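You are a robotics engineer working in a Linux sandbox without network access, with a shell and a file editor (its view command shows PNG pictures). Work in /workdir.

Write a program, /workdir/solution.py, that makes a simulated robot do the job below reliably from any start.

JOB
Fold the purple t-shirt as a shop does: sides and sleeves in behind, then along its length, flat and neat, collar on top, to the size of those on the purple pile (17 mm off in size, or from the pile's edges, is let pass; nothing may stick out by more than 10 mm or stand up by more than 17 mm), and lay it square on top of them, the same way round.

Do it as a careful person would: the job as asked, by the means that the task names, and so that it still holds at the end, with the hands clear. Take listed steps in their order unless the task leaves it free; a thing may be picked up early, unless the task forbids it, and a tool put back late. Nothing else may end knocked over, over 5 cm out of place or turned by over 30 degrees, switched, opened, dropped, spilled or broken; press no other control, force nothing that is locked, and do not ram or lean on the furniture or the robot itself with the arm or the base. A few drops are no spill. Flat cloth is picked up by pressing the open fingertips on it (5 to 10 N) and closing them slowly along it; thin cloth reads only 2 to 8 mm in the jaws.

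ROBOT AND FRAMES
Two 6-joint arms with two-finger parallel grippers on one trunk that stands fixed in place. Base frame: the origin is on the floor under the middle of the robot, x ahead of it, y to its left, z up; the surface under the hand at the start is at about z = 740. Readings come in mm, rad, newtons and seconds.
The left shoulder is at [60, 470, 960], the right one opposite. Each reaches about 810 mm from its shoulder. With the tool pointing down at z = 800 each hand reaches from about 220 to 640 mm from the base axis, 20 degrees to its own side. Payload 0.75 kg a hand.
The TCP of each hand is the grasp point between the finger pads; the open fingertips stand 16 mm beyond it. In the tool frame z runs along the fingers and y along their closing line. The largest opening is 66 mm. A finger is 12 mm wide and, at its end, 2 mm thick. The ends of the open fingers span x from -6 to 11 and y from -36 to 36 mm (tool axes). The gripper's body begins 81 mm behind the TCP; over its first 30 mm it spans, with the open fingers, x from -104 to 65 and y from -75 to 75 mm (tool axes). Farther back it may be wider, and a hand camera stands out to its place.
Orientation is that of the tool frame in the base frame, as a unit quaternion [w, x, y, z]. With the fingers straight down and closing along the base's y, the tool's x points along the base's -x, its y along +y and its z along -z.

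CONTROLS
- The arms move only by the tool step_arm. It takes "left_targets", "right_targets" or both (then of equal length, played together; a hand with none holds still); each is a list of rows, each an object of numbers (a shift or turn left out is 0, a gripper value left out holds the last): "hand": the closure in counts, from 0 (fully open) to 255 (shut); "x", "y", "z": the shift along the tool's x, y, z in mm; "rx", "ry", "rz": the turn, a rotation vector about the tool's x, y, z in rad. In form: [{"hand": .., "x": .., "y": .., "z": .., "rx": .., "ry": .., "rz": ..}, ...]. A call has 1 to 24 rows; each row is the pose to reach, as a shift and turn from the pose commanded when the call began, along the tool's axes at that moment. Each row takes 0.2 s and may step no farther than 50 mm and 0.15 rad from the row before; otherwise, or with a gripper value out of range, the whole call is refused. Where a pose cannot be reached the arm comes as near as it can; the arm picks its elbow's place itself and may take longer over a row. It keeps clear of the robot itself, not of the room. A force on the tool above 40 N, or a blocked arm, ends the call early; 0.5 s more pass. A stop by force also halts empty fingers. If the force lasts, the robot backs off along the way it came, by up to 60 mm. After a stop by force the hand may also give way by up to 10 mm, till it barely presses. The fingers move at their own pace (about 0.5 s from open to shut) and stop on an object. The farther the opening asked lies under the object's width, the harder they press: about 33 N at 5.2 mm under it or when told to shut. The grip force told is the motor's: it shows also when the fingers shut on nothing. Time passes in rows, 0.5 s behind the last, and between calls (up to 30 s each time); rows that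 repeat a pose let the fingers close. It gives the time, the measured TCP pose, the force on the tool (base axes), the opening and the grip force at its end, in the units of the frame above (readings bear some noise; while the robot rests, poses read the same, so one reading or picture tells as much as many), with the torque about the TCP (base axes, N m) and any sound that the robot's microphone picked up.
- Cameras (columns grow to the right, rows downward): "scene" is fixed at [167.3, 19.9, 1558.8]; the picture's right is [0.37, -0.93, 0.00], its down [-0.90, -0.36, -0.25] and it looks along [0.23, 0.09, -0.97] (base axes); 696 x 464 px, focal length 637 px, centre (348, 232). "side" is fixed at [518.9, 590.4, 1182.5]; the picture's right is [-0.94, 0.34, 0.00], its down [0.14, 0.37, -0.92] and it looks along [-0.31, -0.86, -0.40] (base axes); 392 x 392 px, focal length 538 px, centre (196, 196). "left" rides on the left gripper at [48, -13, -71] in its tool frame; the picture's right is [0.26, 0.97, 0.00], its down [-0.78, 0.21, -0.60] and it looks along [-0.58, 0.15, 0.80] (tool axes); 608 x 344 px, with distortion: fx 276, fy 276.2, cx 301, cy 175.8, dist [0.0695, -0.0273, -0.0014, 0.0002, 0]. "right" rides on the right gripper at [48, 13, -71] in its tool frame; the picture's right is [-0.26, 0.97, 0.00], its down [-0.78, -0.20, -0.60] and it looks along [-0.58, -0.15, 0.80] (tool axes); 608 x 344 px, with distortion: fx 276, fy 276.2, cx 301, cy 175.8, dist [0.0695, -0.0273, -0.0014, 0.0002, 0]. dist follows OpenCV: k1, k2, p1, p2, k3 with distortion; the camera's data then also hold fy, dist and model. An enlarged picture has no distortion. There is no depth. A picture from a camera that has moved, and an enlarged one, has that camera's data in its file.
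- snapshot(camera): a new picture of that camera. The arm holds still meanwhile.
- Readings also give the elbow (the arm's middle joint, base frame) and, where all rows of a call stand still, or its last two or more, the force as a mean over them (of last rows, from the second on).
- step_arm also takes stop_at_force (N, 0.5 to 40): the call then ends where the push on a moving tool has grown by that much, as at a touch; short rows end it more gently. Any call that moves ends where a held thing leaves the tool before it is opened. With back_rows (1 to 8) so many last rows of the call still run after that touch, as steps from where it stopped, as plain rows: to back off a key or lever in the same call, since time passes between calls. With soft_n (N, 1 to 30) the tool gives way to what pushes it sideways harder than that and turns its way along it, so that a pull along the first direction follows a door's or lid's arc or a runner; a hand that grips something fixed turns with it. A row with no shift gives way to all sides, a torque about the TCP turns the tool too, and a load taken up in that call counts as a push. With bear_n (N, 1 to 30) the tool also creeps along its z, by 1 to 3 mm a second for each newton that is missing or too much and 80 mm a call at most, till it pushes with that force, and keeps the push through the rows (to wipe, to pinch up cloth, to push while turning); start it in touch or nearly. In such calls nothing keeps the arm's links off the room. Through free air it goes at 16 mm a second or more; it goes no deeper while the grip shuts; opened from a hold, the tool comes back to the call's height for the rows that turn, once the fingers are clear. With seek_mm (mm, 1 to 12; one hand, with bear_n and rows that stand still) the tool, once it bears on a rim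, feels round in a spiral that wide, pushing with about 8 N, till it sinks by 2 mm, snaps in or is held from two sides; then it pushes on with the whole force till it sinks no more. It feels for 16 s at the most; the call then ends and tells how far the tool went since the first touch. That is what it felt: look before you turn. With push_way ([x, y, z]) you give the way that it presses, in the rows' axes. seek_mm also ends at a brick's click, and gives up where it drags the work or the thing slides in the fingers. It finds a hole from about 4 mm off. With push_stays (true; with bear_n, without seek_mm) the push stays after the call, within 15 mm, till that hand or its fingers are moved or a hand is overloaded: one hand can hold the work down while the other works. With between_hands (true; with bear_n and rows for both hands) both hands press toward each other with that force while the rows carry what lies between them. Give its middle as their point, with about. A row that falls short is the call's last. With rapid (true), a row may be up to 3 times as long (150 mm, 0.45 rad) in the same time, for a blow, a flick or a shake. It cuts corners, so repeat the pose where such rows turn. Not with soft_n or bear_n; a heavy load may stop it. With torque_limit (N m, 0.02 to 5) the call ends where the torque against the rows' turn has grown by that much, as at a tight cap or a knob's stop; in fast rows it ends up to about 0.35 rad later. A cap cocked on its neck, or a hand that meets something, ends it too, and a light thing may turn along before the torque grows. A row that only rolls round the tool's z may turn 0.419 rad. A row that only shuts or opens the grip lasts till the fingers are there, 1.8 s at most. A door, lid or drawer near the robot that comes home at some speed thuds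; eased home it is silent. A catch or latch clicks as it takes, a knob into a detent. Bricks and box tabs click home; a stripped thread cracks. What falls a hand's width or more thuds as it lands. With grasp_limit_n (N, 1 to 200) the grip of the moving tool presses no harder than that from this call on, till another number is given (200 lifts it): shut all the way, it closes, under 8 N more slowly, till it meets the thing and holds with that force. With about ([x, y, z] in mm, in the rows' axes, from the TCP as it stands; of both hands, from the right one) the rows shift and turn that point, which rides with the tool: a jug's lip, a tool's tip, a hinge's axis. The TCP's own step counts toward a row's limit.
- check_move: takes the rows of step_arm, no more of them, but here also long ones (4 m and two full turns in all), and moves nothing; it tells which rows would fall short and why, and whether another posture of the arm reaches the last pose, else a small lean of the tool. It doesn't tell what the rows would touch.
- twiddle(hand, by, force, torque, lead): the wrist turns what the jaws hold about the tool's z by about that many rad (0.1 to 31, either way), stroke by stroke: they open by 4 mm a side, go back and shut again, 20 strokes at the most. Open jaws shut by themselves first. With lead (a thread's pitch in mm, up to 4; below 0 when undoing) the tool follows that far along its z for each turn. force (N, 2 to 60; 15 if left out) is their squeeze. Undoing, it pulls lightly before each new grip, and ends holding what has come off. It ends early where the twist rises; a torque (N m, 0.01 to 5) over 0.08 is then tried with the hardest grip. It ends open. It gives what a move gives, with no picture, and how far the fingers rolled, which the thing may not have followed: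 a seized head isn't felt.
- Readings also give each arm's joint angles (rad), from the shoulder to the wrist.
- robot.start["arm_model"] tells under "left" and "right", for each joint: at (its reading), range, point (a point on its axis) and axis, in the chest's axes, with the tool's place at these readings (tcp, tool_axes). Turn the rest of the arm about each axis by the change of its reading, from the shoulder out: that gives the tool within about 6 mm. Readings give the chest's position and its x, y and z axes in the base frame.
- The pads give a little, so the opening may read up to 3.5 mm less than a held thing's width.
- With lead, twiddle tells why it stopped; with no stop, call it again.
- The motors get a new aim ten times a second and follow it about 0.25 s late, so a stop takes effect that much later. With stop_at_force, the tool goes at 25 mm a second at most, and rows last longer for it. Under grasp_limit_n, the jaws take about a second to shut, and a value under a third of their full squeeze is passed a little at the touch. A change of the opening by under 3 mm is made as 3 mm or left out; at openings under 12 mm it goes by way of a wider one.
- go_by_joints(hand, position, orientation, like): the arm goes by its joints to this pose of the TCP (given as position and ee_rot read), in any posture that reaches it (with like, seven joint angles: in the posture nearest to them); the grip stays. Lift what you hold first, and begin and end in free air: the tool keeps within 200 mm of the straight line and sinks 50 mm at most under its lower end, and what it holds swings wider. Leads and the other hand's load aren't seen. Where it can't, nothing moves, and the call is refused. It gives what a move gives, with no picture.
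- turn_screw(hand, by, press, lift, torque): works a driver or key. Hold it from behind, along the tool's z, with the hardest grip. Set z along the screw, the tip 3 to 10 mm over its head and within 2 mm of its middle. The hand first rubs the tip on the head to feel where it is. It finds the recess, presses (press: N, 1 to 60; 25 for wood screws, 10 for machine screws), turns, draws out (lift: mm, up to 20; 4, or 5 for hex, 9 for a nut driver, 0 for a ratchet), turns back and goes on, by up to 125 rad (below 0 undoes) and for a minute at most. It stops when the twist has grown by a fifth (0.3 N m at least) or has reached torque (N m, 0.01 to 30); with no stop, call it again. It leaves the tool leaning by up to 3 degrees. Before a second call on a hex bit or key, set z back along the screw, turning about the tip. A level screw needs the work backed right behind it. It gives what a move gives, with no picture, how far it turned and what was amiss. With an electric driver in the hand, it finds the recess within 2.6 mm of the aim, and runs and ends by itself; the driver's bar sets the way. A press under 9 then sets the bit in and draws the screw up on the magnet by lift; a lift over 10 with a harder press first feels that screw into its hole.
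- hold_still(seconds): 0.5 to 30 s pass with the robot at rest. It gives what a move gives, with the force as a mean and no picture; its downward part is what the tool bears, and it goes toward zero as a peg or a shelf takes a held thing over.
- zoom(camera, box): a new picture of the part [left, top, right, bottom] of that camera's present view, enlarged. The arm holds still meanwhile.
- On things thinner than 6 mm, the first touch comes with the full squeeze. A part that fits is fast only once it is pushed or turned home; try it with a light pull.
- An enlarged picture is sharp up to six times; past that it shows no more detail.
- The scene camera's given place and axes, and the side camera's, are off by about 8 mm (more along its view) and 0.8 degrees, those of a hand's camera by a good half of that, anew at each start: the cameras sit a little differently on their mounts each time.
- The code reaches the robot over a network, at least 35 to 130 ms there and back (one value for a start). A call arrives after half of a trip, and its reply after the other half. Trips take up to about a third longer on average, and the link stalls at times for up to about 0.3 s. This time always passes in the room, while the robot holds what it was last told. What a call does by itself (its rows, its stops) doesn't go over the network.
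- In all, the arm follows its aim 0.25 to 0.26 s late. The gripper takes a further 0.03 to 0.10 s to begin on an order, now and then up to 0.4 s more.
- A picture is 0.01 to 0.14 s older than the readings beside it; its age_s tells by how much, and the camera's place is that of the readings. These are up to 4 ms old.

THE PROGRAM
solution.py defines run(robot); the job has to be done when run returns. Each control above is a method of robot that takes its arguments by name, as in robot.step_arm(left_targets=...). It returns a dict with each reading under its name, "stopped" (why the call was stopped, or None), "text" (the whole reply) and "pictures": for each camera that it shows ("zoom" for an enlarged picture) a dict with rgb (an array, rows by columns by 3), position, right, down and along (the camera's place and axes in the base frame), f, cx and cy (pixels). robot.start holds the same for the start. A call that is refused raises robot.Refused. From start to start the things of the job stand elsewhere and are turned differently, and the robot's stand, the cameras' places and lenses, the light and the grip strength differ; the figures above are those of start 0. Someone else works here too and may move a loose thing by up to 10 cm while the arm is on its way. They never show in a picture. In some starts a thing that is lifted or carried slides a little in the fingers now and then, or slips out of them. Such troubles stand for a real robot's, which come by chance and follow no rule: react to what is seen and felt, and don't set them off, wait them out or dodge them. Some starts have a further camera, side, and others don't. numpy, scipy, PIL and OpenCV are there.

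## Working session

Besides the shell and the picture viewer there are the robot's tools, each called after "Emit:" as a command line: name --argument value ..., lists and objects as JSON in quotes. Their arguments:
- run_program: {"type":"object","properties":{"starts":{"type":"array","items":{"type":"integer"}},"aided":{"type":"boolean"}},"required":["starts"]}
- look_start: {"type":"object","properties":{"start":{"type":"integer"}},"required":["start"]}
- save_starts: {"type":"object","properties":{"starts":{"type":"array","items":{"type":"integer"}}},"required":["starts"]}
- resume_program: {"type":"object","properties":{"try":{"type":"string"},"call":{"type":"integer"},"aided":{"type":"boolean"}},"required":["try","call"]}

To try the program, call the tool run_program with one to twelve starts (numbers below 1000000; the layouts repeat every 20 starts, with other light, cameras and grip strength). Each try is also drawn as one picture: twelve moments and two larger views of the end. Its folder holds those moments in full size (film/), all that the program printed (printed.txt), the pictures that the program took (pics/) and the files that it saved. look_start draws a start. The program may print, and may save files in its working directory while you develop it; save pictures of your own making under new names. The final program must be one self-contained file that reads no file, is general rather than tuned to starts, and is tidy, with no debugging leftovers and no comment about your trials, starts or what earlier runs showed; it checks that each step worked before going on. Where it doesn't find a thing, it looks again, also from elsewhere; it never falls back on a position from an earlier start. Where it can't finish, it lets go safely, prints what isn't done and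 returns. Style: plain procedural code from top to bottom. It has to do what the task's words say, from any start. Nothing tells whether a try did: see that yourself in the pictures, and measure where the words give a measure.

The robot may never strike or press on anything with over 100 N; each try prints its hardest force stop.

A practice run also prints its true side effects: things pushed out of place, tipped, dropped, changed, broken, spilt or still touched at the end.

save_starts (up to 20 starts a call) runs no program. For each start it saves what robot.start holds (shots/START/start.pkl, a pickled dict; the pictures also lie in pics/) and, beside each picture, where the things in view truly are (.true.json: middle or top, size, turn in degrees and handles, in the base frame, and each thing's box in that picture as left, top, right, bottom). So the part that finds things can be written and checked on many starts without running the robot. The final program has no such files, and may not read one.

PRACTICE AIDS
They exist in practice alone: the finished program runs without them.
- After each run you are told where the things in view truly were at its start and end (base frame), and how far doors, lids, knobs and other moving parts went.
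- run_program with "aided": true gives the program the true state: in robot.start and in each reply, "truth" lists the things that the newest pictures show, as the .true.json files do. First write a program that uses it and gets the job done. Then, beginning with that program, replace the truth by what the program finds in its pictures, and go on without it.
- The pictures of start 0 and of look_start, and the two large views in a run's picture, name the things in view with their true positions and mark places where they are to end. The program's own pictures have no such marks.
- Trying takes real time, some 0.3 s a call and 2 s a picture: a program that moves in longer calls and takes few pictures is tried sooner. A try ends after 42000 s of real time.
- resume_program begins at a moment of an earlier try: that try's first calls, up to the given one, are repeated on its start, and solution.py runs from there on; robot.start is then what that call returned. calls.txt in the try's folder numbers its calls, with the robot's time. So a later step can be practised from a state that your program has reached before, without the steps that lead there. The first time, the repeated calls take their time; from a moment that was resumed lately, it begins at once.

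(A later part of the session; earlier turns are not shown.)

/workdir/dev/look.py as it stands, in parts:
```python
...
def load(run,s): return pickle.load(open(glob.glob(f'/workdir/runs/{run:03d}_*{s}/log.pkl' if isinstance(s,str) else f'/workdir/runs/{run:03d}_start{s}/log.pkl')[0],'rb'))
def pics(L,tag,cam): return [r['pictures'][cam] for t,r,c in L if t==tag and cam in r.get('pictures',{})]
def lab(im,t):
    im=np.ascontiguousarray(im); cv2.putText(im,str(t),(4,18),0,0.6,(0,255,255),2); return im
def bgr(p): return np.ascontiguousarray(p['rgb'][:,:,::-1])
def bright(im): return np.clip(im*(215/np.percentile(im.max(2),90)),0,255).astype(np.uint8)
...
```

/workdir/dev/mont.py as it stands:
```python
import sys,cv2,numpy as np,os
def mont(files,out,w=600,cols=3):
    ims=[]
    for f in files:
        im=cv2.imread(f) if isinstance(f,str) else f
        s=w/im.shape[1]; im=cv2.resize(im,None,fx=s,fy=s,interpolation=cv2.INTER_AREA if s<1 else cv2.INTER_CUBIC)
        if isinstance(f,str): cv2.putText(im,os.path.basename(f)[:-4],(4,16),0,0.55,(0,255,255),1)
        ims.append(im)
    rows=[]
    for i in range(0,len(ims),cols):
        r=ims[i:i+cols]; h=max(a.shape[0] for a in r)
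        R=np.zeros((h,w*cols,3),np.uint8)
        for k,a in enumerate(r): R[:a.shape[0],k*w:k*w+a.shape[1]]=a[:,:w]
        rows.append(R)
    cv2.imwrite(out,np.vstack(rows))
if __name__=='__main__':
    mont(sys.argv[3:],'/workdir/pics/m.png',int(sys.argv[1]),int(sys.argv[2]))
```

Emit:
run_program --starts '[0,1,3,4,5,6,7,9,10,16]' --aided true

```text
start 0: the program ran to its end; ended at 78 s after 84 calls; force stops 0; side effects: wk tee is still touched; picture: runs/017_start0/film.png
truly, at the start (base frame, mm): purple t-shirt middle [431.0, 20.0, 742.0], its own corners (two of the hem, then the upper outer ends) [[200.0, -147.0, 742.0], [200.0, 186.0, 742.0], [546.0, 272.0, 743.0], [546.0, -232.0, 743.0]], the middle of its top edge [634.0, 20.0, 742.0], 100% lying open; folded purple t-shirt middle [380.0, 494.0, 771.0], turned -59.0 degrees; folded purple t-shirt middle [392.0, 489.0, 750.0], turned -62.0 degrees
truly, at the end (base frame, mm): purple t-shirt middle [464.0, 8.0, 748.0], its own corners (two of the hem, then the upper outer ends) [[245.0, -30.0, 752.0], [250.0, 18.0, 753.0], [588.0, -16.0, 765.0], [575.0, 63.0, 749.0]], the middle of its top edge [663.0, 18.0, 742.0], 53% lying open; folded purple t-shirt middle [380.0, 494.0, 771.0], turned -59.0 degrees; folded purple t-shirt middle [392.0, 489.0, 750.0], turned -62.0 degrees
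FAILED the fingers did not get under the cloth

start 1: the program ran to its end; ended at 78 s after 84 calls; force stops 0; side effects: wk tee is still touched; picture: runs/017_start1/film.png
truly, at the start (base frame, mm): purple t-shirt middle [431.0, 20.0, 742.0], its own corners (two of the hem, then the upper outer ends) [[200.0, -147.0, 742.0], [200.0, 186.0, 742.0], [546.0, 272.0, 743.0], [546.0, -232.0, 743.0]], the middle of its top edge [634.0, 20.0, 742.0], 100% lying open; folded purple t-shirt middle [449.0, 488.0, 771.0], turned -88.0 degrees; folded purple t-shirt middle [460.0, 482.0, 750.0], turned -90.0 degrees
truly, at the end (base frame, mm): purple t-shirt middle [467.0, 9.0, 748.0], its own corners (two of the hem, then the upper outer ends) [[243.0, -26.0, 750.0], [253.0, 25.0, 761.0], [582.0, -34.0, 766.0], [579.0, 50.0, 754.0]], the middle of its top edge [665.0, 15.0, 742.0], 52% lying open
FAILED the fingers did not get under the cloth

start 3: the program ran to its end; ended at 75 s after 74 calls; force stops 0; side effects: wk tee is still touched; picture: runs/017_start3/film.png
truly, at the start (base frame, mm): purple t-shirt middle [431.0, 20.0, 742.0], its own corners (two of the hem, then the upper outer ends) [[200.0, -147.0, 742.0], [200.0, 186.0, 742.0], [546.0, 272.0, 743.0], [546.0, -232.0, 743.0]], the middle of its top edge [634.0, 20.0, 742.0], 100% lying open; folded purple t-shirt middle [357.0, 418.0, 771.0], turned -108.0 degrees; confetti tube middle [570.0, -474.0, 845.0], turned -95.0 degrees; folded purple t-shirt middle [363.0, 409.0, 750.0], turned -111.0 degrees
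truly, at the end (base frame, mm): purple t-shirt middle [460.0, 8.0, 747.0], its own corners (two of the hem, then the upper outer ends) [[236.0, -37.0, 751.0], [242.0, 25.0, 758.0], [579.0, -44.0, 761.0], [561.0, 59.0, 755.0]], the middle of its top edge [660.0, 12.0, 742.0], 52% lying open; folded purple t-shirt middle [363.0, 409.0, 750.0], turned -111.0 degrees; folded purple t-shirt middle [357.0, 418.0, 771.0], turned -108.0 degrees
FAILED the fingers did not get under the cloth

start 4: the program ran to its end; ended at 26 s after 28 calls; force stops 0; side effects: wk tee is still touched; picture: runs/017_start4/film.png
truly, at the start (base frame, mm): purple t-shirt middle [431.0, 20.0, 742.0], its own corners (two of the hem, then the upper outer ends) [[200.0, -147.0, 742.0], [200.0, 186.0, 742.0], [546.0, 272.0, 743.0], [546.0, -232.0, 743.0]], the middle of its top edge [634.0, 20.0, 742.0], 100% lying open; confetti tube middle [570.0, -474.0, 845.0], turned -95.0 degrees; folded purple t-shirt middle [319.0, 380.0, 771.0], turned -68.0 degrees; folded purple t-shirt middle [332.0, 377.0, 750.0], turned -70.0 degrees; bubble tub middle [568.0, -467.0, 1172.0], turned -89.0 degrees; confetti tube middle [575.0, -557.0, 845.0], turned -88.0 degrees
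truly, at the end (base frame, mm): purple t-shirt middle [463.0, 84.0, 742.0], its own corners (two of the hem, then the upper outer ends) [[246.0, -79.0, 744.0], [221.0, 235.0, 742.0], [561.0, 342.0, 742.0], [594.0, -149.0, 742.0]], the middle of its top edge [664.0, 96.0, 742.0], 100% lying open; confetti tube middle [570.0, -474.0, 845.0], turned -95.0 degrees; confetti tube middle [575.0, -557.0, 845.0], turned -88.0 degrees; party game box middle [585.0, -493.0, 515.0], turned -91.0 degrees
FAILED a pinch came up empty

start 5: the program ran to its end; ended at 77 s after 74 calls; force stops 0; side effects: wk tee is still touched; picture: runs/017_start5/film.png
truly, at the start (base frame, mm): purple t-shirt middle [431.0, 20.0, 742.0], its own corners (two of the hem, then the upper outer ends) [[200.0, -147.0, 742.0], [200.0, 186.0, 742.0], [546.0, 272.0, 743.0], [546.0, -232.0, 743.0]], the middle of its top edge [634.0, 20.0, 742.0], 100% lying open; folded purple t-shirt middle [416.0, 475.0, 771.0], turned -118.0 degrees; folded purple t-shirt middle [420.0, 468.0, 750.0], turned -121.0 degrees
truly, at the end (base frame, mm): purple t-shirt middle [461.0, 14.0, 747.0], its own corners (two of the hem, then the upper outer ends) [[247.0, -21.0, 752.0], [247.0, 36.0, 762.0], [576.0, -25.0, 764.0], [564.0, 58.0, 755.0]], the middle of its top edge [661.0, 10.0, 742.0], 55% lying open; folded purple t-shirt middle [420.0, 468.0, 750.0], turned -121.0 degrees; folded purple t-shirt middle [416.0, 475.0, 771.0], turned -118.0 degrees
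FAILED the fingers did not get under the cloth

start 6: the program ran to its end; ended at 82 s after 84 calls; force stops 0; side effects: wk tee is still touched; picture: runs/017_start6/film.png
truly, at the start (base frame, mm): purple t-shirt middle [431.0, 20.0, 742.0], its own corners (two of the hem, then the upper outer ends) [[200.0, -147.0, 742.0], [200.0, 186.0, 742.0], [546.0, 272.0, 743.0], [546.0, -232.0, 743.0]], the middle of its top edge [634.0, 20.0, 742.0], 100% lying open; folded purple t-shirt middle [321.0, 401.0, 771.0], turned -94.0 degrees; folded purple t-shirt middle [331.0, 388.0, 750.0], turned -97.0 degrees; confetti tube middle [570.0, -474.0, 845.0], turned -95.0 degrees
truly, at the end (base frame, mm): purple t-shirt middle [467.0, 11.0, 747.0], its own corners (two of the hem, then the upper outer ends) [[250.0, -28.0, 751.0], [260.0, 28.0, 760.0], [586.0, -12.0, 759.0], [574.0, 63.0, 752.0]], the middle of its top edge [666.0, 16.0, 742.0], 54% lying open; folded purple t-shirt middle [331.0, 388.0, 750.0], turned -97.0 degrees; folded purple t-shirt middle [321.0, 401.0, 771.0], turned -94.0 degrees
FAILED the fingers did not get under the cloth

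start 7: the program ran to its end; ended at 76 s after 85 calls; force stops 0; side effects: none; picture: runs/017_start7/film.png
truly, at the start (base frame, mm): purple t-shirt middle [431.0, 20.0, 742.0], its own corners (two of the hem, then the upper outer ends) [[200.0, -147.0, 742.0], [200.0, 186.0, 742.0], [546.0, 272.0, 743.0], [546.0, -232.0, 743.0]], the middle of its top edge [634.0, 20.0, 742.0], 100% lying open; confetti tube middle [570.0, -474.0, 845.0], turned -95.0 degrees; folded purple t-shirt middle [378.0, 486.0, 771.0], turned -71.0 degrees
truly, at the end (base frame, mm): purple t-shirt middle [461.0, 6.0, 746.0], its own corners (two of the hem, then the upper outer ends) [[241.0, -36.0, 763.0], [243.0, 23.0, 758.0], [577.0, -44.0, 761.0], [570.0, 59.0, 754.0]], the middle of its top edge [661.0, 14.0, 742.0], 53% lying open; folded purple t-shirt middle [391.0, 485.0, 750.0], turned -73.0 degrees; folded purple t-shirt middle [378.0, 486.0, 771.0], turned -71.0 degrees
FAILED the fingers did not get under the cloth

start 9: the program ran to its end; ended at 82 s after 74 calls; force stops 0; side effects: wk tee is still touched; picture: runs/017_start9/film.png
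truly, at the start (base frame, mm): purple t-shirt middle [431.0, 20.0, 742.0], its own corners (two of the hem, then the upper outer ends) [[200.0, -147.0, 742.0], [200.0, 186.0, 742.0], [546.0, 272.0, 743.0], [546.0, -232.0, 743.0]], the middle of its top edge [634.0, 20.0, 742.0], 100% lying open; folded purple t-shirt middle [361.0, 522.0, 771.0], turned -75.0 degrees; folded purple t-shirt middle [374.0, 524.0, 750.0], turned -77.0 degrees; confetti tube middle [570.0, -474.0, 845.0], turned -95.0 degrees
truly, at the end (base frame, mm): purple t-shirt middle [461.0, 12.0, 748.0], its own corners (two of the hem, then the upper outer ends) [[238.0, -29.0, 755.0], [258.0, 22.0, 761.0], [581.0, -16.0, 762.0], [566.0, 60.0, 756.0]], the middle of its top edge [659.0, 16.0, 742.0], 52% lying open
FAILED the fingers did not get under the cloth

start 10: the program ran to its end; ended at 77 s after 74 calls; force stops 0; side effects: wk tee is still touched; picture: runs/017_start10/film.png
truly, at the start (base frame, mm): purple t-shirt middle [431.0, 20.0, 742.0], its own corners (two of the hem, then the upper outer ends) [[200.0, -147.0, 742.0], [200.0, 186.0, 742.0], [546.0, 272.0, 743.0], [546.0, -232.0, 743.0]], the middle of its top edge [634.0, 20.0, 742.0], 100% lying open; folded purple t-shirt middle [385.0, 513.0, 771.0], turned -82.0 degrees; folded purple t-shirt middle [399.0, 512.0, 750.0], turned -85.0 degrees; bubble tub middle [568.0, -467.0, 1172.0], turned -89.0 degrees
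truly, at the end (base frame, mm): purple t-shirt middle [458.0, 12.0, 747.0], its own corners (two of the hem, then the upper outer ends) [[232.0, -32.0, 750.0], [246.0, 24.0, 758.0], [572.0, -36.0, 762.0], [560.0, 51.0, 760.0]], the middle of its top edge [658.0, 15.0, 742.0], 54% lying open
FAILED the fingers did not get under the cloth

start 16: the program ran to its end; ended at 81 s after 84 calls; force stops 0; side effects: wk tee is still touched; picture: runs/017_start16/film.png
truly, at the start (base frame, mm): purple t-shirt middle [431.0, 20.0, 742.0], its own corners (two of the hem, then the upper outer ends) [[200.0, -147.0, 742.0], [200.0, 186.0, 742.0], [546.0, 272.0, 743.0], [546.0, -232.0, 743.0]], the middle of its top edge [634.0, 20.0, 742.0], 100% lying open; folded purple t-shirt middle [376.0, 406.0, 771.0], turned -72.0 degrees; folded purple t-shirt middle [389.0, 406.0, 750.0], turned -75.0 degrees
truly, at the end (base frame, mm): purple t-shirt middle [459.0, 4.0, 747.0], its own corners (two of the hem, then the upper outer ends) [[234.0, -35.0, 752.0], [253.0, 7.0, 753.0], [575.0, -35.0, 767.0], [567.0, 55.0, 752.0]], the middle of its top edge [657.0, 10.0, 742.0], 51% lying open; folded purple t-shirt middle [376.0, 406.0, 771.0], turned -72.0 degrees; folded purple t-shirt middle [389.0, 406.0, 750.0], turned -75.0 degrees
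FAILED the fingers did not get under the cloth
```

```bash
cd /workdir; for s in 0 1 3 7 9; do echo == $s; grep -A16 '^strip' runs/017_start$s/out.txt | grep -v '^#\|File\|Trace\|FAILED\|try\|~' | cut -c1-200; done; echo; grep -B8 FAILED runs/017_start4/out.txt | cut -c1-200; cd dev; cat > /tmp/a.py <<'E'
import sys; sys.path.insert(0,'/workdir/dev')
from look import *
ims=[]
for s in (0,1,3,7,9):
    L=load(17,s)
    for tag in ('under','scooped'):
      for h in ('left','right'):
        p=pics(L,tag,h)[0]; a=bright(bgr(p))
        ims.append(lab(a,f'{s} {h} {tag}'))
mont(ims,'../pics/m.png',400,4)
E
python3 /tmp/a.py
```

```text
== 0
strip [237.5, -2.6, 1.9] [175.9, 179.0, 182.1] 1.3 439.9
  t=68.8 take_sides>scoop | l [265.3, 98.0, 786.6] e=[-4.0, 0.2, 4.0] F=[-6, 4, 5] g=55.8 | r [273.1, -98.8, 787.7] e=[-3.0, 1.8, 5.1] F=[-6, -5, 6] g=56.1
  t=71.0 take_sides>scoop | l [268.2, 96.8, 758.1] e=[-1.1, -1.0, 15.5] F=[4, -1, -1] g=55.1 TOUCH
edge left [4.4, 10.6] [274.6, 110.5, 733.3]
  t=72.4 take_sides>scoop | r [271.6, -100.2, 777.1] e=[-4.5, 0.5, 34.5] F=[4, 3, -10] g=56.1 TOUCH
edge right [12.4, -13.9] [278.9, -113.5, 752.4]
  t=75.5 take_sides>scoop | l [232.8, 57.9, 759.0] e=[-4.2, 2.3, -3.1] F=[-1, 2, -4] g=55.8 | r [236.6, -69.5, 779.8] e=[-4.4, -1.5, -1.3] F=[4, 1, -9] g=56.1
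scoop [23.1, -4.3, 734.3] [23.2, 1.0, 755.1]
  t=77.5 take_sides>scoop | l [238.0, 63.7, 758.6] e=[0.7, -4.4, 3.5] F=[1, -1, 3] g=2.0 | r [238.7, -77.8, 777.8] e=[-3.2, 1.8, 2.0] F=[4, 4, -6] g=0.0
    packet, made = fold_length(robot, frame)
== 1
strip [237.5, -0.4, 2.0] [179.4, 181.1, 182.7] 1.1 440.5
  t=68.5 take_sides>scoop | l [266.7, 105.7, 784.2] e=[0.7, 3.3, 1.6] F=[-5, 2, 6] g=55.4 | r [273.7, -101.0, 786.6] e=[0.7, 0.1, 4.0] F=[-6, -5, 6] g=55.9
  t=70.3 take_sides>scoop | l [269.5, 104.0, 765.0] e=[3.5, 1.6, 22.4] F=[-2, 3, 0] g=54.6 TOUCH
edge left [0.1, -6.2] [273.6, 118.9, 740.4]
  t=71.8 take_sides>scoop | r [271.3, -102.8, 774.3] e=[-1.7, -1.7, 31.7] F=[2, 3, -7] g=55.9 TOUCH
edge right [-0.8, -6.0] [276.4, -117.3, 749.7]
  t=75.2 take_sides>scoop | l [255.4, 46.2, 771.2] e=[3.3, 3.6, 2.2] F=[-5, 5, 6] g=55.4 | r [247.1, -43.7, 782.8] e=[-0.7, -2.3, 4.5] F=[-4, -5, 4] g=55.9
scoop [31.0, -0.7, 746.6] [32.1, -0.9, 758.2]
  t=77.3 take_sides>scoop | l [263.9, 56.7, 770.4] e=[5.5, -0.5, 3.2] F=[1, -2, 3] g=3.9 | r [253.0, -54.3, 779.8] e=[1.9, 0.0, 1.0] F=[6, 6, -6] g=0.0
    packet, made = fold_length(robot, frame)
== 3
strip [229.0, -4.3, 2.7] [181.8, 179.2, 176.5] 1.3 440.2
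  t=66.2 take_sides>scoop | l [262.4, 98.5, 786.7] e=[-1.0, -0.9, 4.1] F=[-6, 5, 6] g=55.9 | r [272.4, -104.3, 786.4] e=[-0.6, -0.1, 3.8] F=[-5, -4, 6] g=55.9
  t=67.6 take_sides>scoop | l [263.9, 98.4, 777.8] e=[0.5, -0.9, 35.2] F=[2, 2, 1] g=55.0 TOUCH
edge left [-6.0, 0.0] [269.9, 112.3, 753.1]
  t=69.0 take_sides>scoop | r [271.7, -105.3, 776.0] e=[-1.4, -1.2, 33.4] F=[4, 2, -7] g=55.9 TOUCH
edge right [-0.6, 10.1] [279.3, -118.6, 751.3]
  t=72.6 take_sides>scoop | l [238.5, 40.9, 783.8] e=[0.7, 1.7, 2.0] F=[-4, 7, 6] g=55.9 | r [252.7, -51.9, 785.1] e=[-0.9, -2.5, 5.2] F=[-5, -5, 4] g=55.9
scoop [30.3, -0.7, 759.1] [31.6, -0.1, 760.5]
  t=74.5 take_sides>scoop | l [245.8, 47.9, 783.1] e=[2.8, -3.3, 3.3] F=[1, -3, 2] g=0.0 | r [259.4, -60.6, 783.9] e=[0.8, 1.0, 2.8] F=[3, 4, -3] g=0.0
    packet, made = fold_length(robot, frame)
== 7
strip [231.9, 0.1, 1.8] [178.2, 181.5, 184.8] 1.2 440.4
  t=67.2 take_sides>scoop | l [267.5, 100.7, 786.2] e=[-0.5, -1.0, 3.6] F=[-4, 6, 6] g=55.9 | r [273.8, -100.7, 786.8] e=[-0.2, -1.5, 4.2] F=[-6, -4, 5] g=55.9
  t=68.9 take_sides>scoop | l [267.7, 101.0, 771.3] e=[-0.2, -0.6, 28.7] F=[1, 1, -1] g=55.4 TOUCH
edge left [-3.8, -9.7] [274.0, 114.8, 746.5]
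  t=70.2 take_sides>scoop | r [271.7, -101.8, 775.9] e=[-2.3, -2.7, 33.3] F=[4, 4, -9] g=55.9 TOUCH
edge right [4.2, 8.6] [279.2, -115.3, 751.3]
  t=73.6 take_sides>scoop | l [251.8, 47.0, 777.7] e=[0.4, 2.7, 2.4] F=[-5, 6, 6] g=55.9 | r [256.3, -50.4, 786.4] e=[1.3, -3.0, 6.5] F=[-6, -6, 5] g=55.9
scoop [29.6, -0.9, 752.9] [30.8, -3.2, 761.8]
  t=75.5 take_sides>scoop | l [257.0, 54.2, 776.4] e=[0.6, -2.9, 2.7] F=[0, -3, 3] g=0.0 | r [261.4, -59.9, 784.7] e=[-0.6, 0.5, 2.4] F=[5, 6, -6] g=0.0
    packet, made = fold_length(robot, frame)
== 9
strip [233.5, 1.7, 2.8] [176.7, 185.1, 193.5] 1.3 440.0
  t=71.3 take_sides>scoop | l [274.5, 105.4, 786.5] e=[0.6, 1.4, 3.9] F=[-5, 5, 6] g=55.4 | r [282.5, -96.2, 787.1] e=[-1.1, 0.1, 4.5] F=[-7, -4, 5] g=55.8
  t=73.3 take_sides>scoop | l [275.6, 103.6, 765.2] e=[1.7, -0.4, 22.6] F=[1, 2, -1] g=54.2 TOUCH
edge left [-4.4, -5.7] [281.8, 117.4, 740.5]
  t=75.0 take_sides>scoop | r [281.8, -97.1, 775.1] e=[-1.7, -0.8, 32.5] F=[2, 0, -6] g=55.8 TOUCH
edge right [14.5, -0.5] [289.4, -110.5, 750.5]
  t=78.9 take_sides>scoop | l [247.9, 34.4, 772.0] e=[1.4, 1.8, 2.8] F=[-4, 6, 5] g=55.4 | r [242.6, -51.2, 775.3] e=[-4.7, -5.9, -3.7] F=[-1, -2, -6] g=55.8
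scoop [44.9, -1.1, 747.3] [44.1, 5.4, 750.8]
  t=81.2 take_sides>scoop | l [256.4, 42.3, 772.1] e=[3.8, -2.3, 4.1] F=[1, -1, 3] g=3.2 | r [248.9, -60.5, 774.8] e=[0.9, 0.9, 3.4] F=[4, 6, -3] g=0.0
    packet, made = fold_length(robot, frame)

corner [3.6, 4.8]
corner [0.3, 4.0]
  t=21.0 fold_side>pinch | l [258.4, -68.2, 772.0] e=[1.4, -3.5, 4.0] F=[0, -2, 4] g=66.0 | r [587.2, -151.9, 767.8] e=[-2.2, 2.7, -0.2] F=[-14, -9, 3] g=66.0
corner [-0.9, -2.8]
corner [-2.9, 0.0]
  t=22.4 fold_side>pinch | l [258.1, -66.8, 758.1] e=[2.0, 0.7, 2.1] F=[-4, 11, 4] g=35.0 | r [589.1, -152.1, 761.4] e=[2.7, 2.4, 5.4] F=[3, 1, 4] g=25.8
  t=23.7 fold_side>pinch | l [257.7, -69.3, 737.2] e=[3.6, -1.1, 9.0] F=[-6, 15, 10] g=35.4 | r [590.3, -151.1, 745.1] e=[6.4, 5.9, 18.8] F=[2, 1, 12] g=25.8
  t=25.5 fold_side>pinch | l [259.2, -68.7, 735.7] e=[1.4, -7.4, 7.5] F=[6, -18, 5] g=0.0 | r [588.5, -146.1, 744.8] e=[6.2, 5.7, 18.5] F=[-14, -9, 13] g=2.0
FAILED Traceback (most recent call last):
```

View /workdir/pics/m.png

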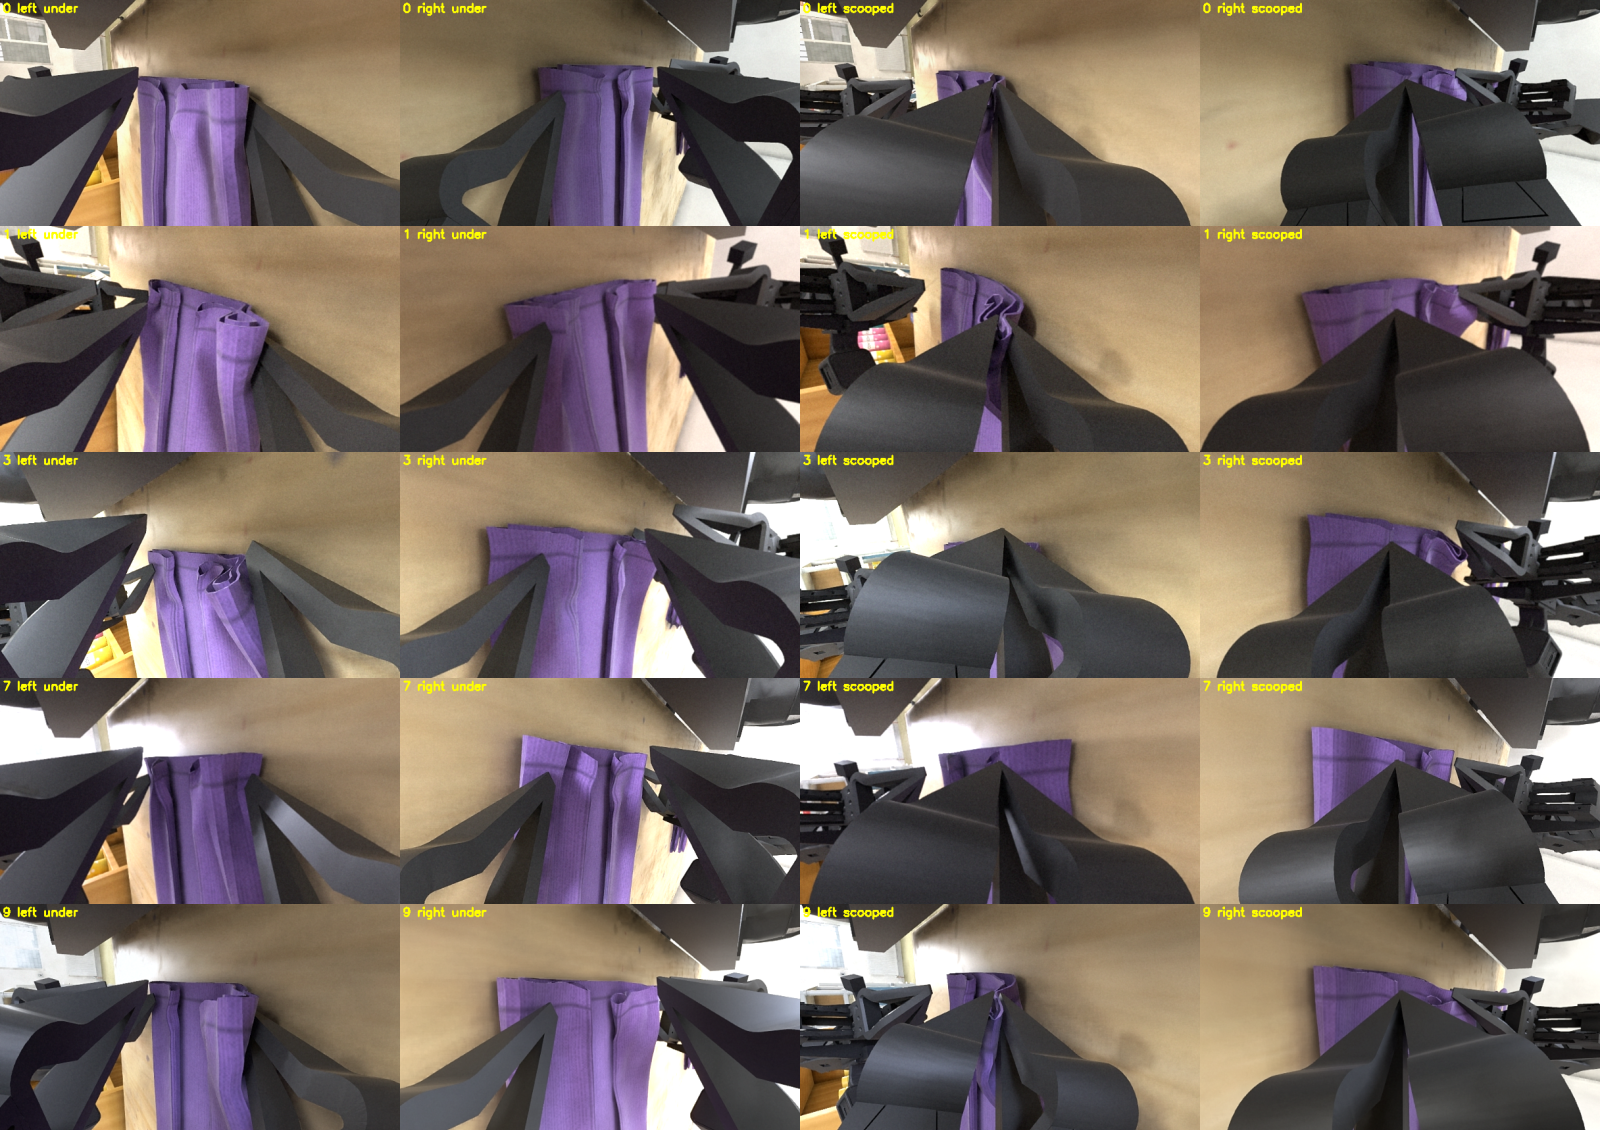

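```bash
cd /workdir
ls -d runs/008*; grep -n -A28 'def length\|def lenfold\|def fold_len' dev/e6.py dev/lib3.py dev/lib2.py | cut -c1-260 | head -60; cat dev/e6.py | cut -c1-250; for d in runs/008*; do echo $d; grep 'own_corners' $d/out.txt | tail -1 | cut -c1-220; done
```

```text
runs/008_start0
runs/008_start1
runs/008_start10
runs/008_start16
runs/008_start3
runs/008_start6
runs/008_start7
runs/008_start9
dev/e6.py:1:def length(robot,kind,H=170,d=22,half=93):
dev/e6.py-2-    if DRY: c=EXP['o']+[200,0]; neck=c+[434,0]
dev/e6.py-3-    else:
dev/e6.py-4-        t=shirt(); neck=np.array(t['neck'][:2]); c=np.mean([q[:2] for q in t['own_corners'][:2]],0)
dev/e6.py-5-    dl=np.array([255+434,0])-neck; u=dl/np.linalg.norm(dl)
dev/e6.py-6-    slide(robot,'right',neck-[200,0]+u*60,dl); home(robot); shots(robot,'slid')
dev/e6.py-7-    if DRY: c=EXP['o']+[200,0]; neck=c+[434,0]
dev/e6.py-8-    else:
dev/e6.py-9-        t=shirt(); neck=np.array(t['neck'][:2]); c=np.mean([q[:2] for q in t['own_corners'][:2]],0)
dev/e6.py-10-    sp={}
dev/e6.py-11-    for h,sg in (('left',1),('right',-1)):
dev/e6.py-12-        C=np.array([neck[0]-434,c[1]+sg*half])
dev/e6.py-13-        if kind==1: s=dict(E=C-[0,22*sg],az=180,R=mir(ori(180,14,-90),sg),R1=mir(ori(180,25,-75),sg))
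dev/e6.py-14-        else: s=dict(E=C,az=sg*145,R=mir(ori(145,10,235),sg),R1=mir(ori(190,25,-75),sg))
dev/e6.py-15-        s.update(C=C,caz=sg*135,zc=746,d=d+(6 if kind==2 else 0),zh=780,dz=2,dir=np.array([1,0.]),out=22); s['w']=s['d']+10; sp[h]=s
dev/e6.py-16-    pinch3(robot,sp)
dev/e6.py-17-    x0=np.mean([s['p0'][0] for s in sp.values()])
dev/e6.py-18-    go(robot,{h:T([*s['p0'],760],s['R']) for h,s in sp.items()},{h:T([*s['p0'],742+H],slerp(s['R'],s['R1'],0.4)) for h,s in sp.items()},step=28); show('up'); shots(robot,'up',('scene','side','left'))
dev/e6.py-19-    nx=neck[0]-90 if DRY else shirt()['neck'][0]; ins=(d-2) if kind==1 else (d+4)*0.82
dev/e6.py-20-    x1=nx+6-ins; ways=[]
dev/e6.py-21-    for k in range(1,9):
dev/e6.py-22-        a=np.pi/2*k/8; w={}
dev/e6.py-23-        for h,s in sp.items():
dev/e6.py-24-            p=[x0+(x1-x0)*np.sin(a)**1.3+s['p0'][0]-x0,s['p0'][1],768+(H-26)*np.cos(a)**0.9]
dev/e6.py-25-            R1=mir(lean('left',[x1+30,abs(s['p0'][1]),768],180 if kind==1 else 190,-60,t0=20),1 if h=='left' else -1)
dev/e6.py-26-            w[h]=T(p,slerp(slerp(s['R'],s['R1'],0.4),R1,min(1,k/6)))
dev/e6.py-27-        ways.append(w)
dev/e6.py-28-    go(robot,*ways[:4],step=28); shots(robot,'Lmid'); go(robot,*ways[4:],step=28); show('laid'); shots(robot,'laid',('scene','side','left','right'))
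dev/e6.py-29-    for s in sp.values(): s['wr']=30
def length(robot,kind,H=170,d=22,half=93):
    if DRY: c=EXP['o']+[200,0]; neck=c+[434,0]
    else:
        t=shirt(); neck=np.array(t['neck'][:2]); c=np.mean([q[:2] for q in t['own_corners'][:2]],0)
    dl=np.array([255+434,0])-neck; u=dl/np.linalg.norm(dl)
    slide(robot,'right',neck-[200,0]+u*60,dl); home(robot); shots(robot,'slid')
    if DRY: c=EXP['o']+[200,0]; neck=c+[434,0]
    else:
        t=shirt(); neck=np.array(t['neck'][:2]); c=np.mean([q[:2] for q in t['own_corners'][:2]],0)
    sp={}
    for h,sg in (('left',1),('right',-1)):
        C=np.array([neck[0]-434,c[1]+sg*half])
        if kind==1: s=dict(E=C-[0,22*sg],az=180,R=mir(ori(180,14,-90),sg),R1=mir(ori(180,25,-75),sg))
        else: s=dict(E=C,az=sg*145,R=mir(ori(145,10,235),sg),R1=mir(ori(190,25,-75),sg))
        s.update(C=C,caz=sg*135,zc=746,d=d+(6 if kind==2 else 0),zh=780,dz=2,dir=np.array([1,0.]),out=22); s['w']=s['d']+10; sp[h]=s
    pinch3(robot,sp)
    x0=np.mean([s['p0'][0] for s in sp.values()])
    go(robot,{h:T([*s['p0'],760],s['R']) for h,s in sp.items()},{h:T([*s['p0'],742+H],slerp(s['R'],s['R1'],0.4)) for h,s in sp.items()},step=28); show('up'); shots(robot,'up',('scene','side','left'))
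    nx=neck[0]-90 if DRY else shirt()['neck'][0]; ins=(d-2) if kind==1 else (d+4)*0.82
    x1=nx+6-ins; ways=[]
    for k in range(1,9):
        a=np.pi/2*k/8; w={}
        for h,s in sp.items():
            p=[x0+(x1-x0)*np.sin(a)**1.3+s['p0'][0]-x0,s['p0'][1],768+(H-26)*np.cos(a)**0.9]
            R1=mir(lean('left',[x1+30,abs(s['p0'][1]),768],180 if kind==1 else 190,-60,t0=20),1 if h=='left' else -1)
            w[h]=T(p,slerp(slerp(s['R'],s['R1'],0.4),R1,min(1,k/6)))
        ways.append(w)
    go(robot,*ways[:4],step=28); shots(robot,'Lmid'); go(robot,*ways[4:],step=28); show('laid'); shots(robot,'laid',('scene','side','left','right'))
    for s in sp.values(): s['wr']=30
    let_go(robot,sp); home(robot); shots(robot,'end')
def run(robot):
    v=which(robot); survey0(robot); shots(robot,'start',('scene',))
    cuff,d,yc,hold,hh,kind,H={0:(0,18,38,0,.75,1,170),1:(0,14,72,0,.75,2,170),6:(30,14,38,40,.75,1,140),7:(50,14,38,0,.75,2,140),16:(30,18,72,0,.75,1,200),3:(0,14,55,23,.75,2,200),9:(50,18,72,0,.75,1,170),10:(0,18,72,0,.88,2,170)}[v]
    try:
        side(robot,-1,(0,1,2,3,4),cuff,d,yc,hh,hold=hold)
        side(robot,1,(1,2,4),cuff,d,45,hh)
        length(robot,kind,H)
    finally: dump()
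runs/008_start0
end {'own_corners': [[207.0, -165.0, 755.0], [276.0, 114.0, 742.0], [614.0, 123.0, 742.0], [540.0, -79.0, 760.0]], 'neck': [648.0, -142.0, 742.0], 'top_z': 760.0}
runs/008_start1
end {'own_corners': [[645.0, -87.0, 750.0], [632.0, 61.0, 745.0], [538.0, -48.0, 756.0], [518.0, 26.0, 750.0]], 'neck': [621.0, 2.0, 742.0], 'top_z': 777.0}
runs/008_start10
end {'own_corners': [[641.0, -129.0, 750.0], [624.0, 22.0, 744.0], [537.0, -45.0, 762.0], [540.0, 24.0, 750.0]], 'neck': [630.0, 10.0, 742.0], 'top_z': 785.0}
runs/008_start16
end {'own_corners': [[602.0, -126.0, 755.0], [601.0, 92.0, 755.0], [480.0, -54.0, 769.0], [489.0, 3.0, 747.0]], 'neck': [591.0, -18.0, 742.0], 'top_z': 774.0}
runs/008_start3
end {'own_corners': [[600.0, -99.0, 772.0], [600.0, 58.0, 758.0], [502.0, -69.0, 755.0], [477.0, 23.0, 753.0]], 'neck': [596.0, 0.0, 742.0], 'top_z': 779.0}
runs/008_start6
end {'own_corners': [[223.0, -145.0, 748.0], [253.0, 109.0, 742.0], [591.0, 160.0, 742.0], [551.0, -43.0, 757.0]], 'neck': [657.0, -98.0, 742.0], 'top_z': 765.0}
runs/008_start7
end {'own_corners': [[636.0, -39.0, 770.0], [649.0, 151.0, 748.0], [558.0, 30.0, 767.0], [508.0, -2.0, 757.0]], 'neck': [647.0, 1.0, 742.0], 'top_z': 793.0}
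runs/008_start9
end {'own_corners': [[620.0, -99.0, 763.0], [619.0, 44.0, 746.0], [510.0, 19.0, 775.0], [482.0, 27.0, 760.0]], 'neck': [617.0, 4.0, 742.0], 'top_z': 789.0}
```

```bash
cd /workdir && ls dev runs | head -150
```

```text
dev:
build.sh
cal1.py
dbg.py
dry.py
dry2.py
e1.py
e2.py
e3.py
e4.py
e5.py
e6.py
e7.py
e8.py
e9.py
fr.py
keys.py
lib0.py
lib1.py
lib2.py
lib3.py
lib4.py
lib5.py
look.py
mk.sh
mkx.sh
mont.py
out.txt
ov.py
p1_base.py
p2_vis.py
p3_move.py
p4_side.py
p5_len.py
p6_pile.py
p7_run.py
tc.py
tips.py
tv.py
v.py
v2.py
var.py
vis0.py
x1.py

runs:
002_start1
003_start1
004_start1
004_start14
004_start17
004_start2
005_start0
005_start1
005_start10
005_start15
005_start16
005_start17
005_start3
005_start4
005_start5
005_start6
005_start7
005_start9
006_start0
006_start1
006_start10
006_start15
006_start16
006_start6
006_start7
006_start9
007_start0
007_start1
007_start10
007_start15
007_start16
007_start17
007_start3
007_start4
007_start5
007_start6
007_start7
007_start9
008_start0
008_start1
008_start10
008_start16
008_start3
008_start6
008_start7
008_start9
009_start0
009_start6
010_start0
010_start1
010_start10
010_start11
010_start2
010_start3
010_start4
010_start5
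010_start6
010_start7
010_start8
010_start9
011_start1
012_start0
012_start1
012_start16
012_start3
012_start6
012_start7
013_start0
013_start1
013_start10
013_start16
013_start3
013_start6
013_start7
013_start9
014_start0
014_start1
014_start10
014_start16
014_start3
014_start6
014_start7
014_start9
015_start0
015_start1
015_start10
015_start16
015_start3
015_start6
015_start7
015_start9
016_start1
016_start3
016_start7
017_start0
017_start1
017_start10
017_start16
017_start3
017_start4
017_start5
017_start6
017_start7
017_start9
```

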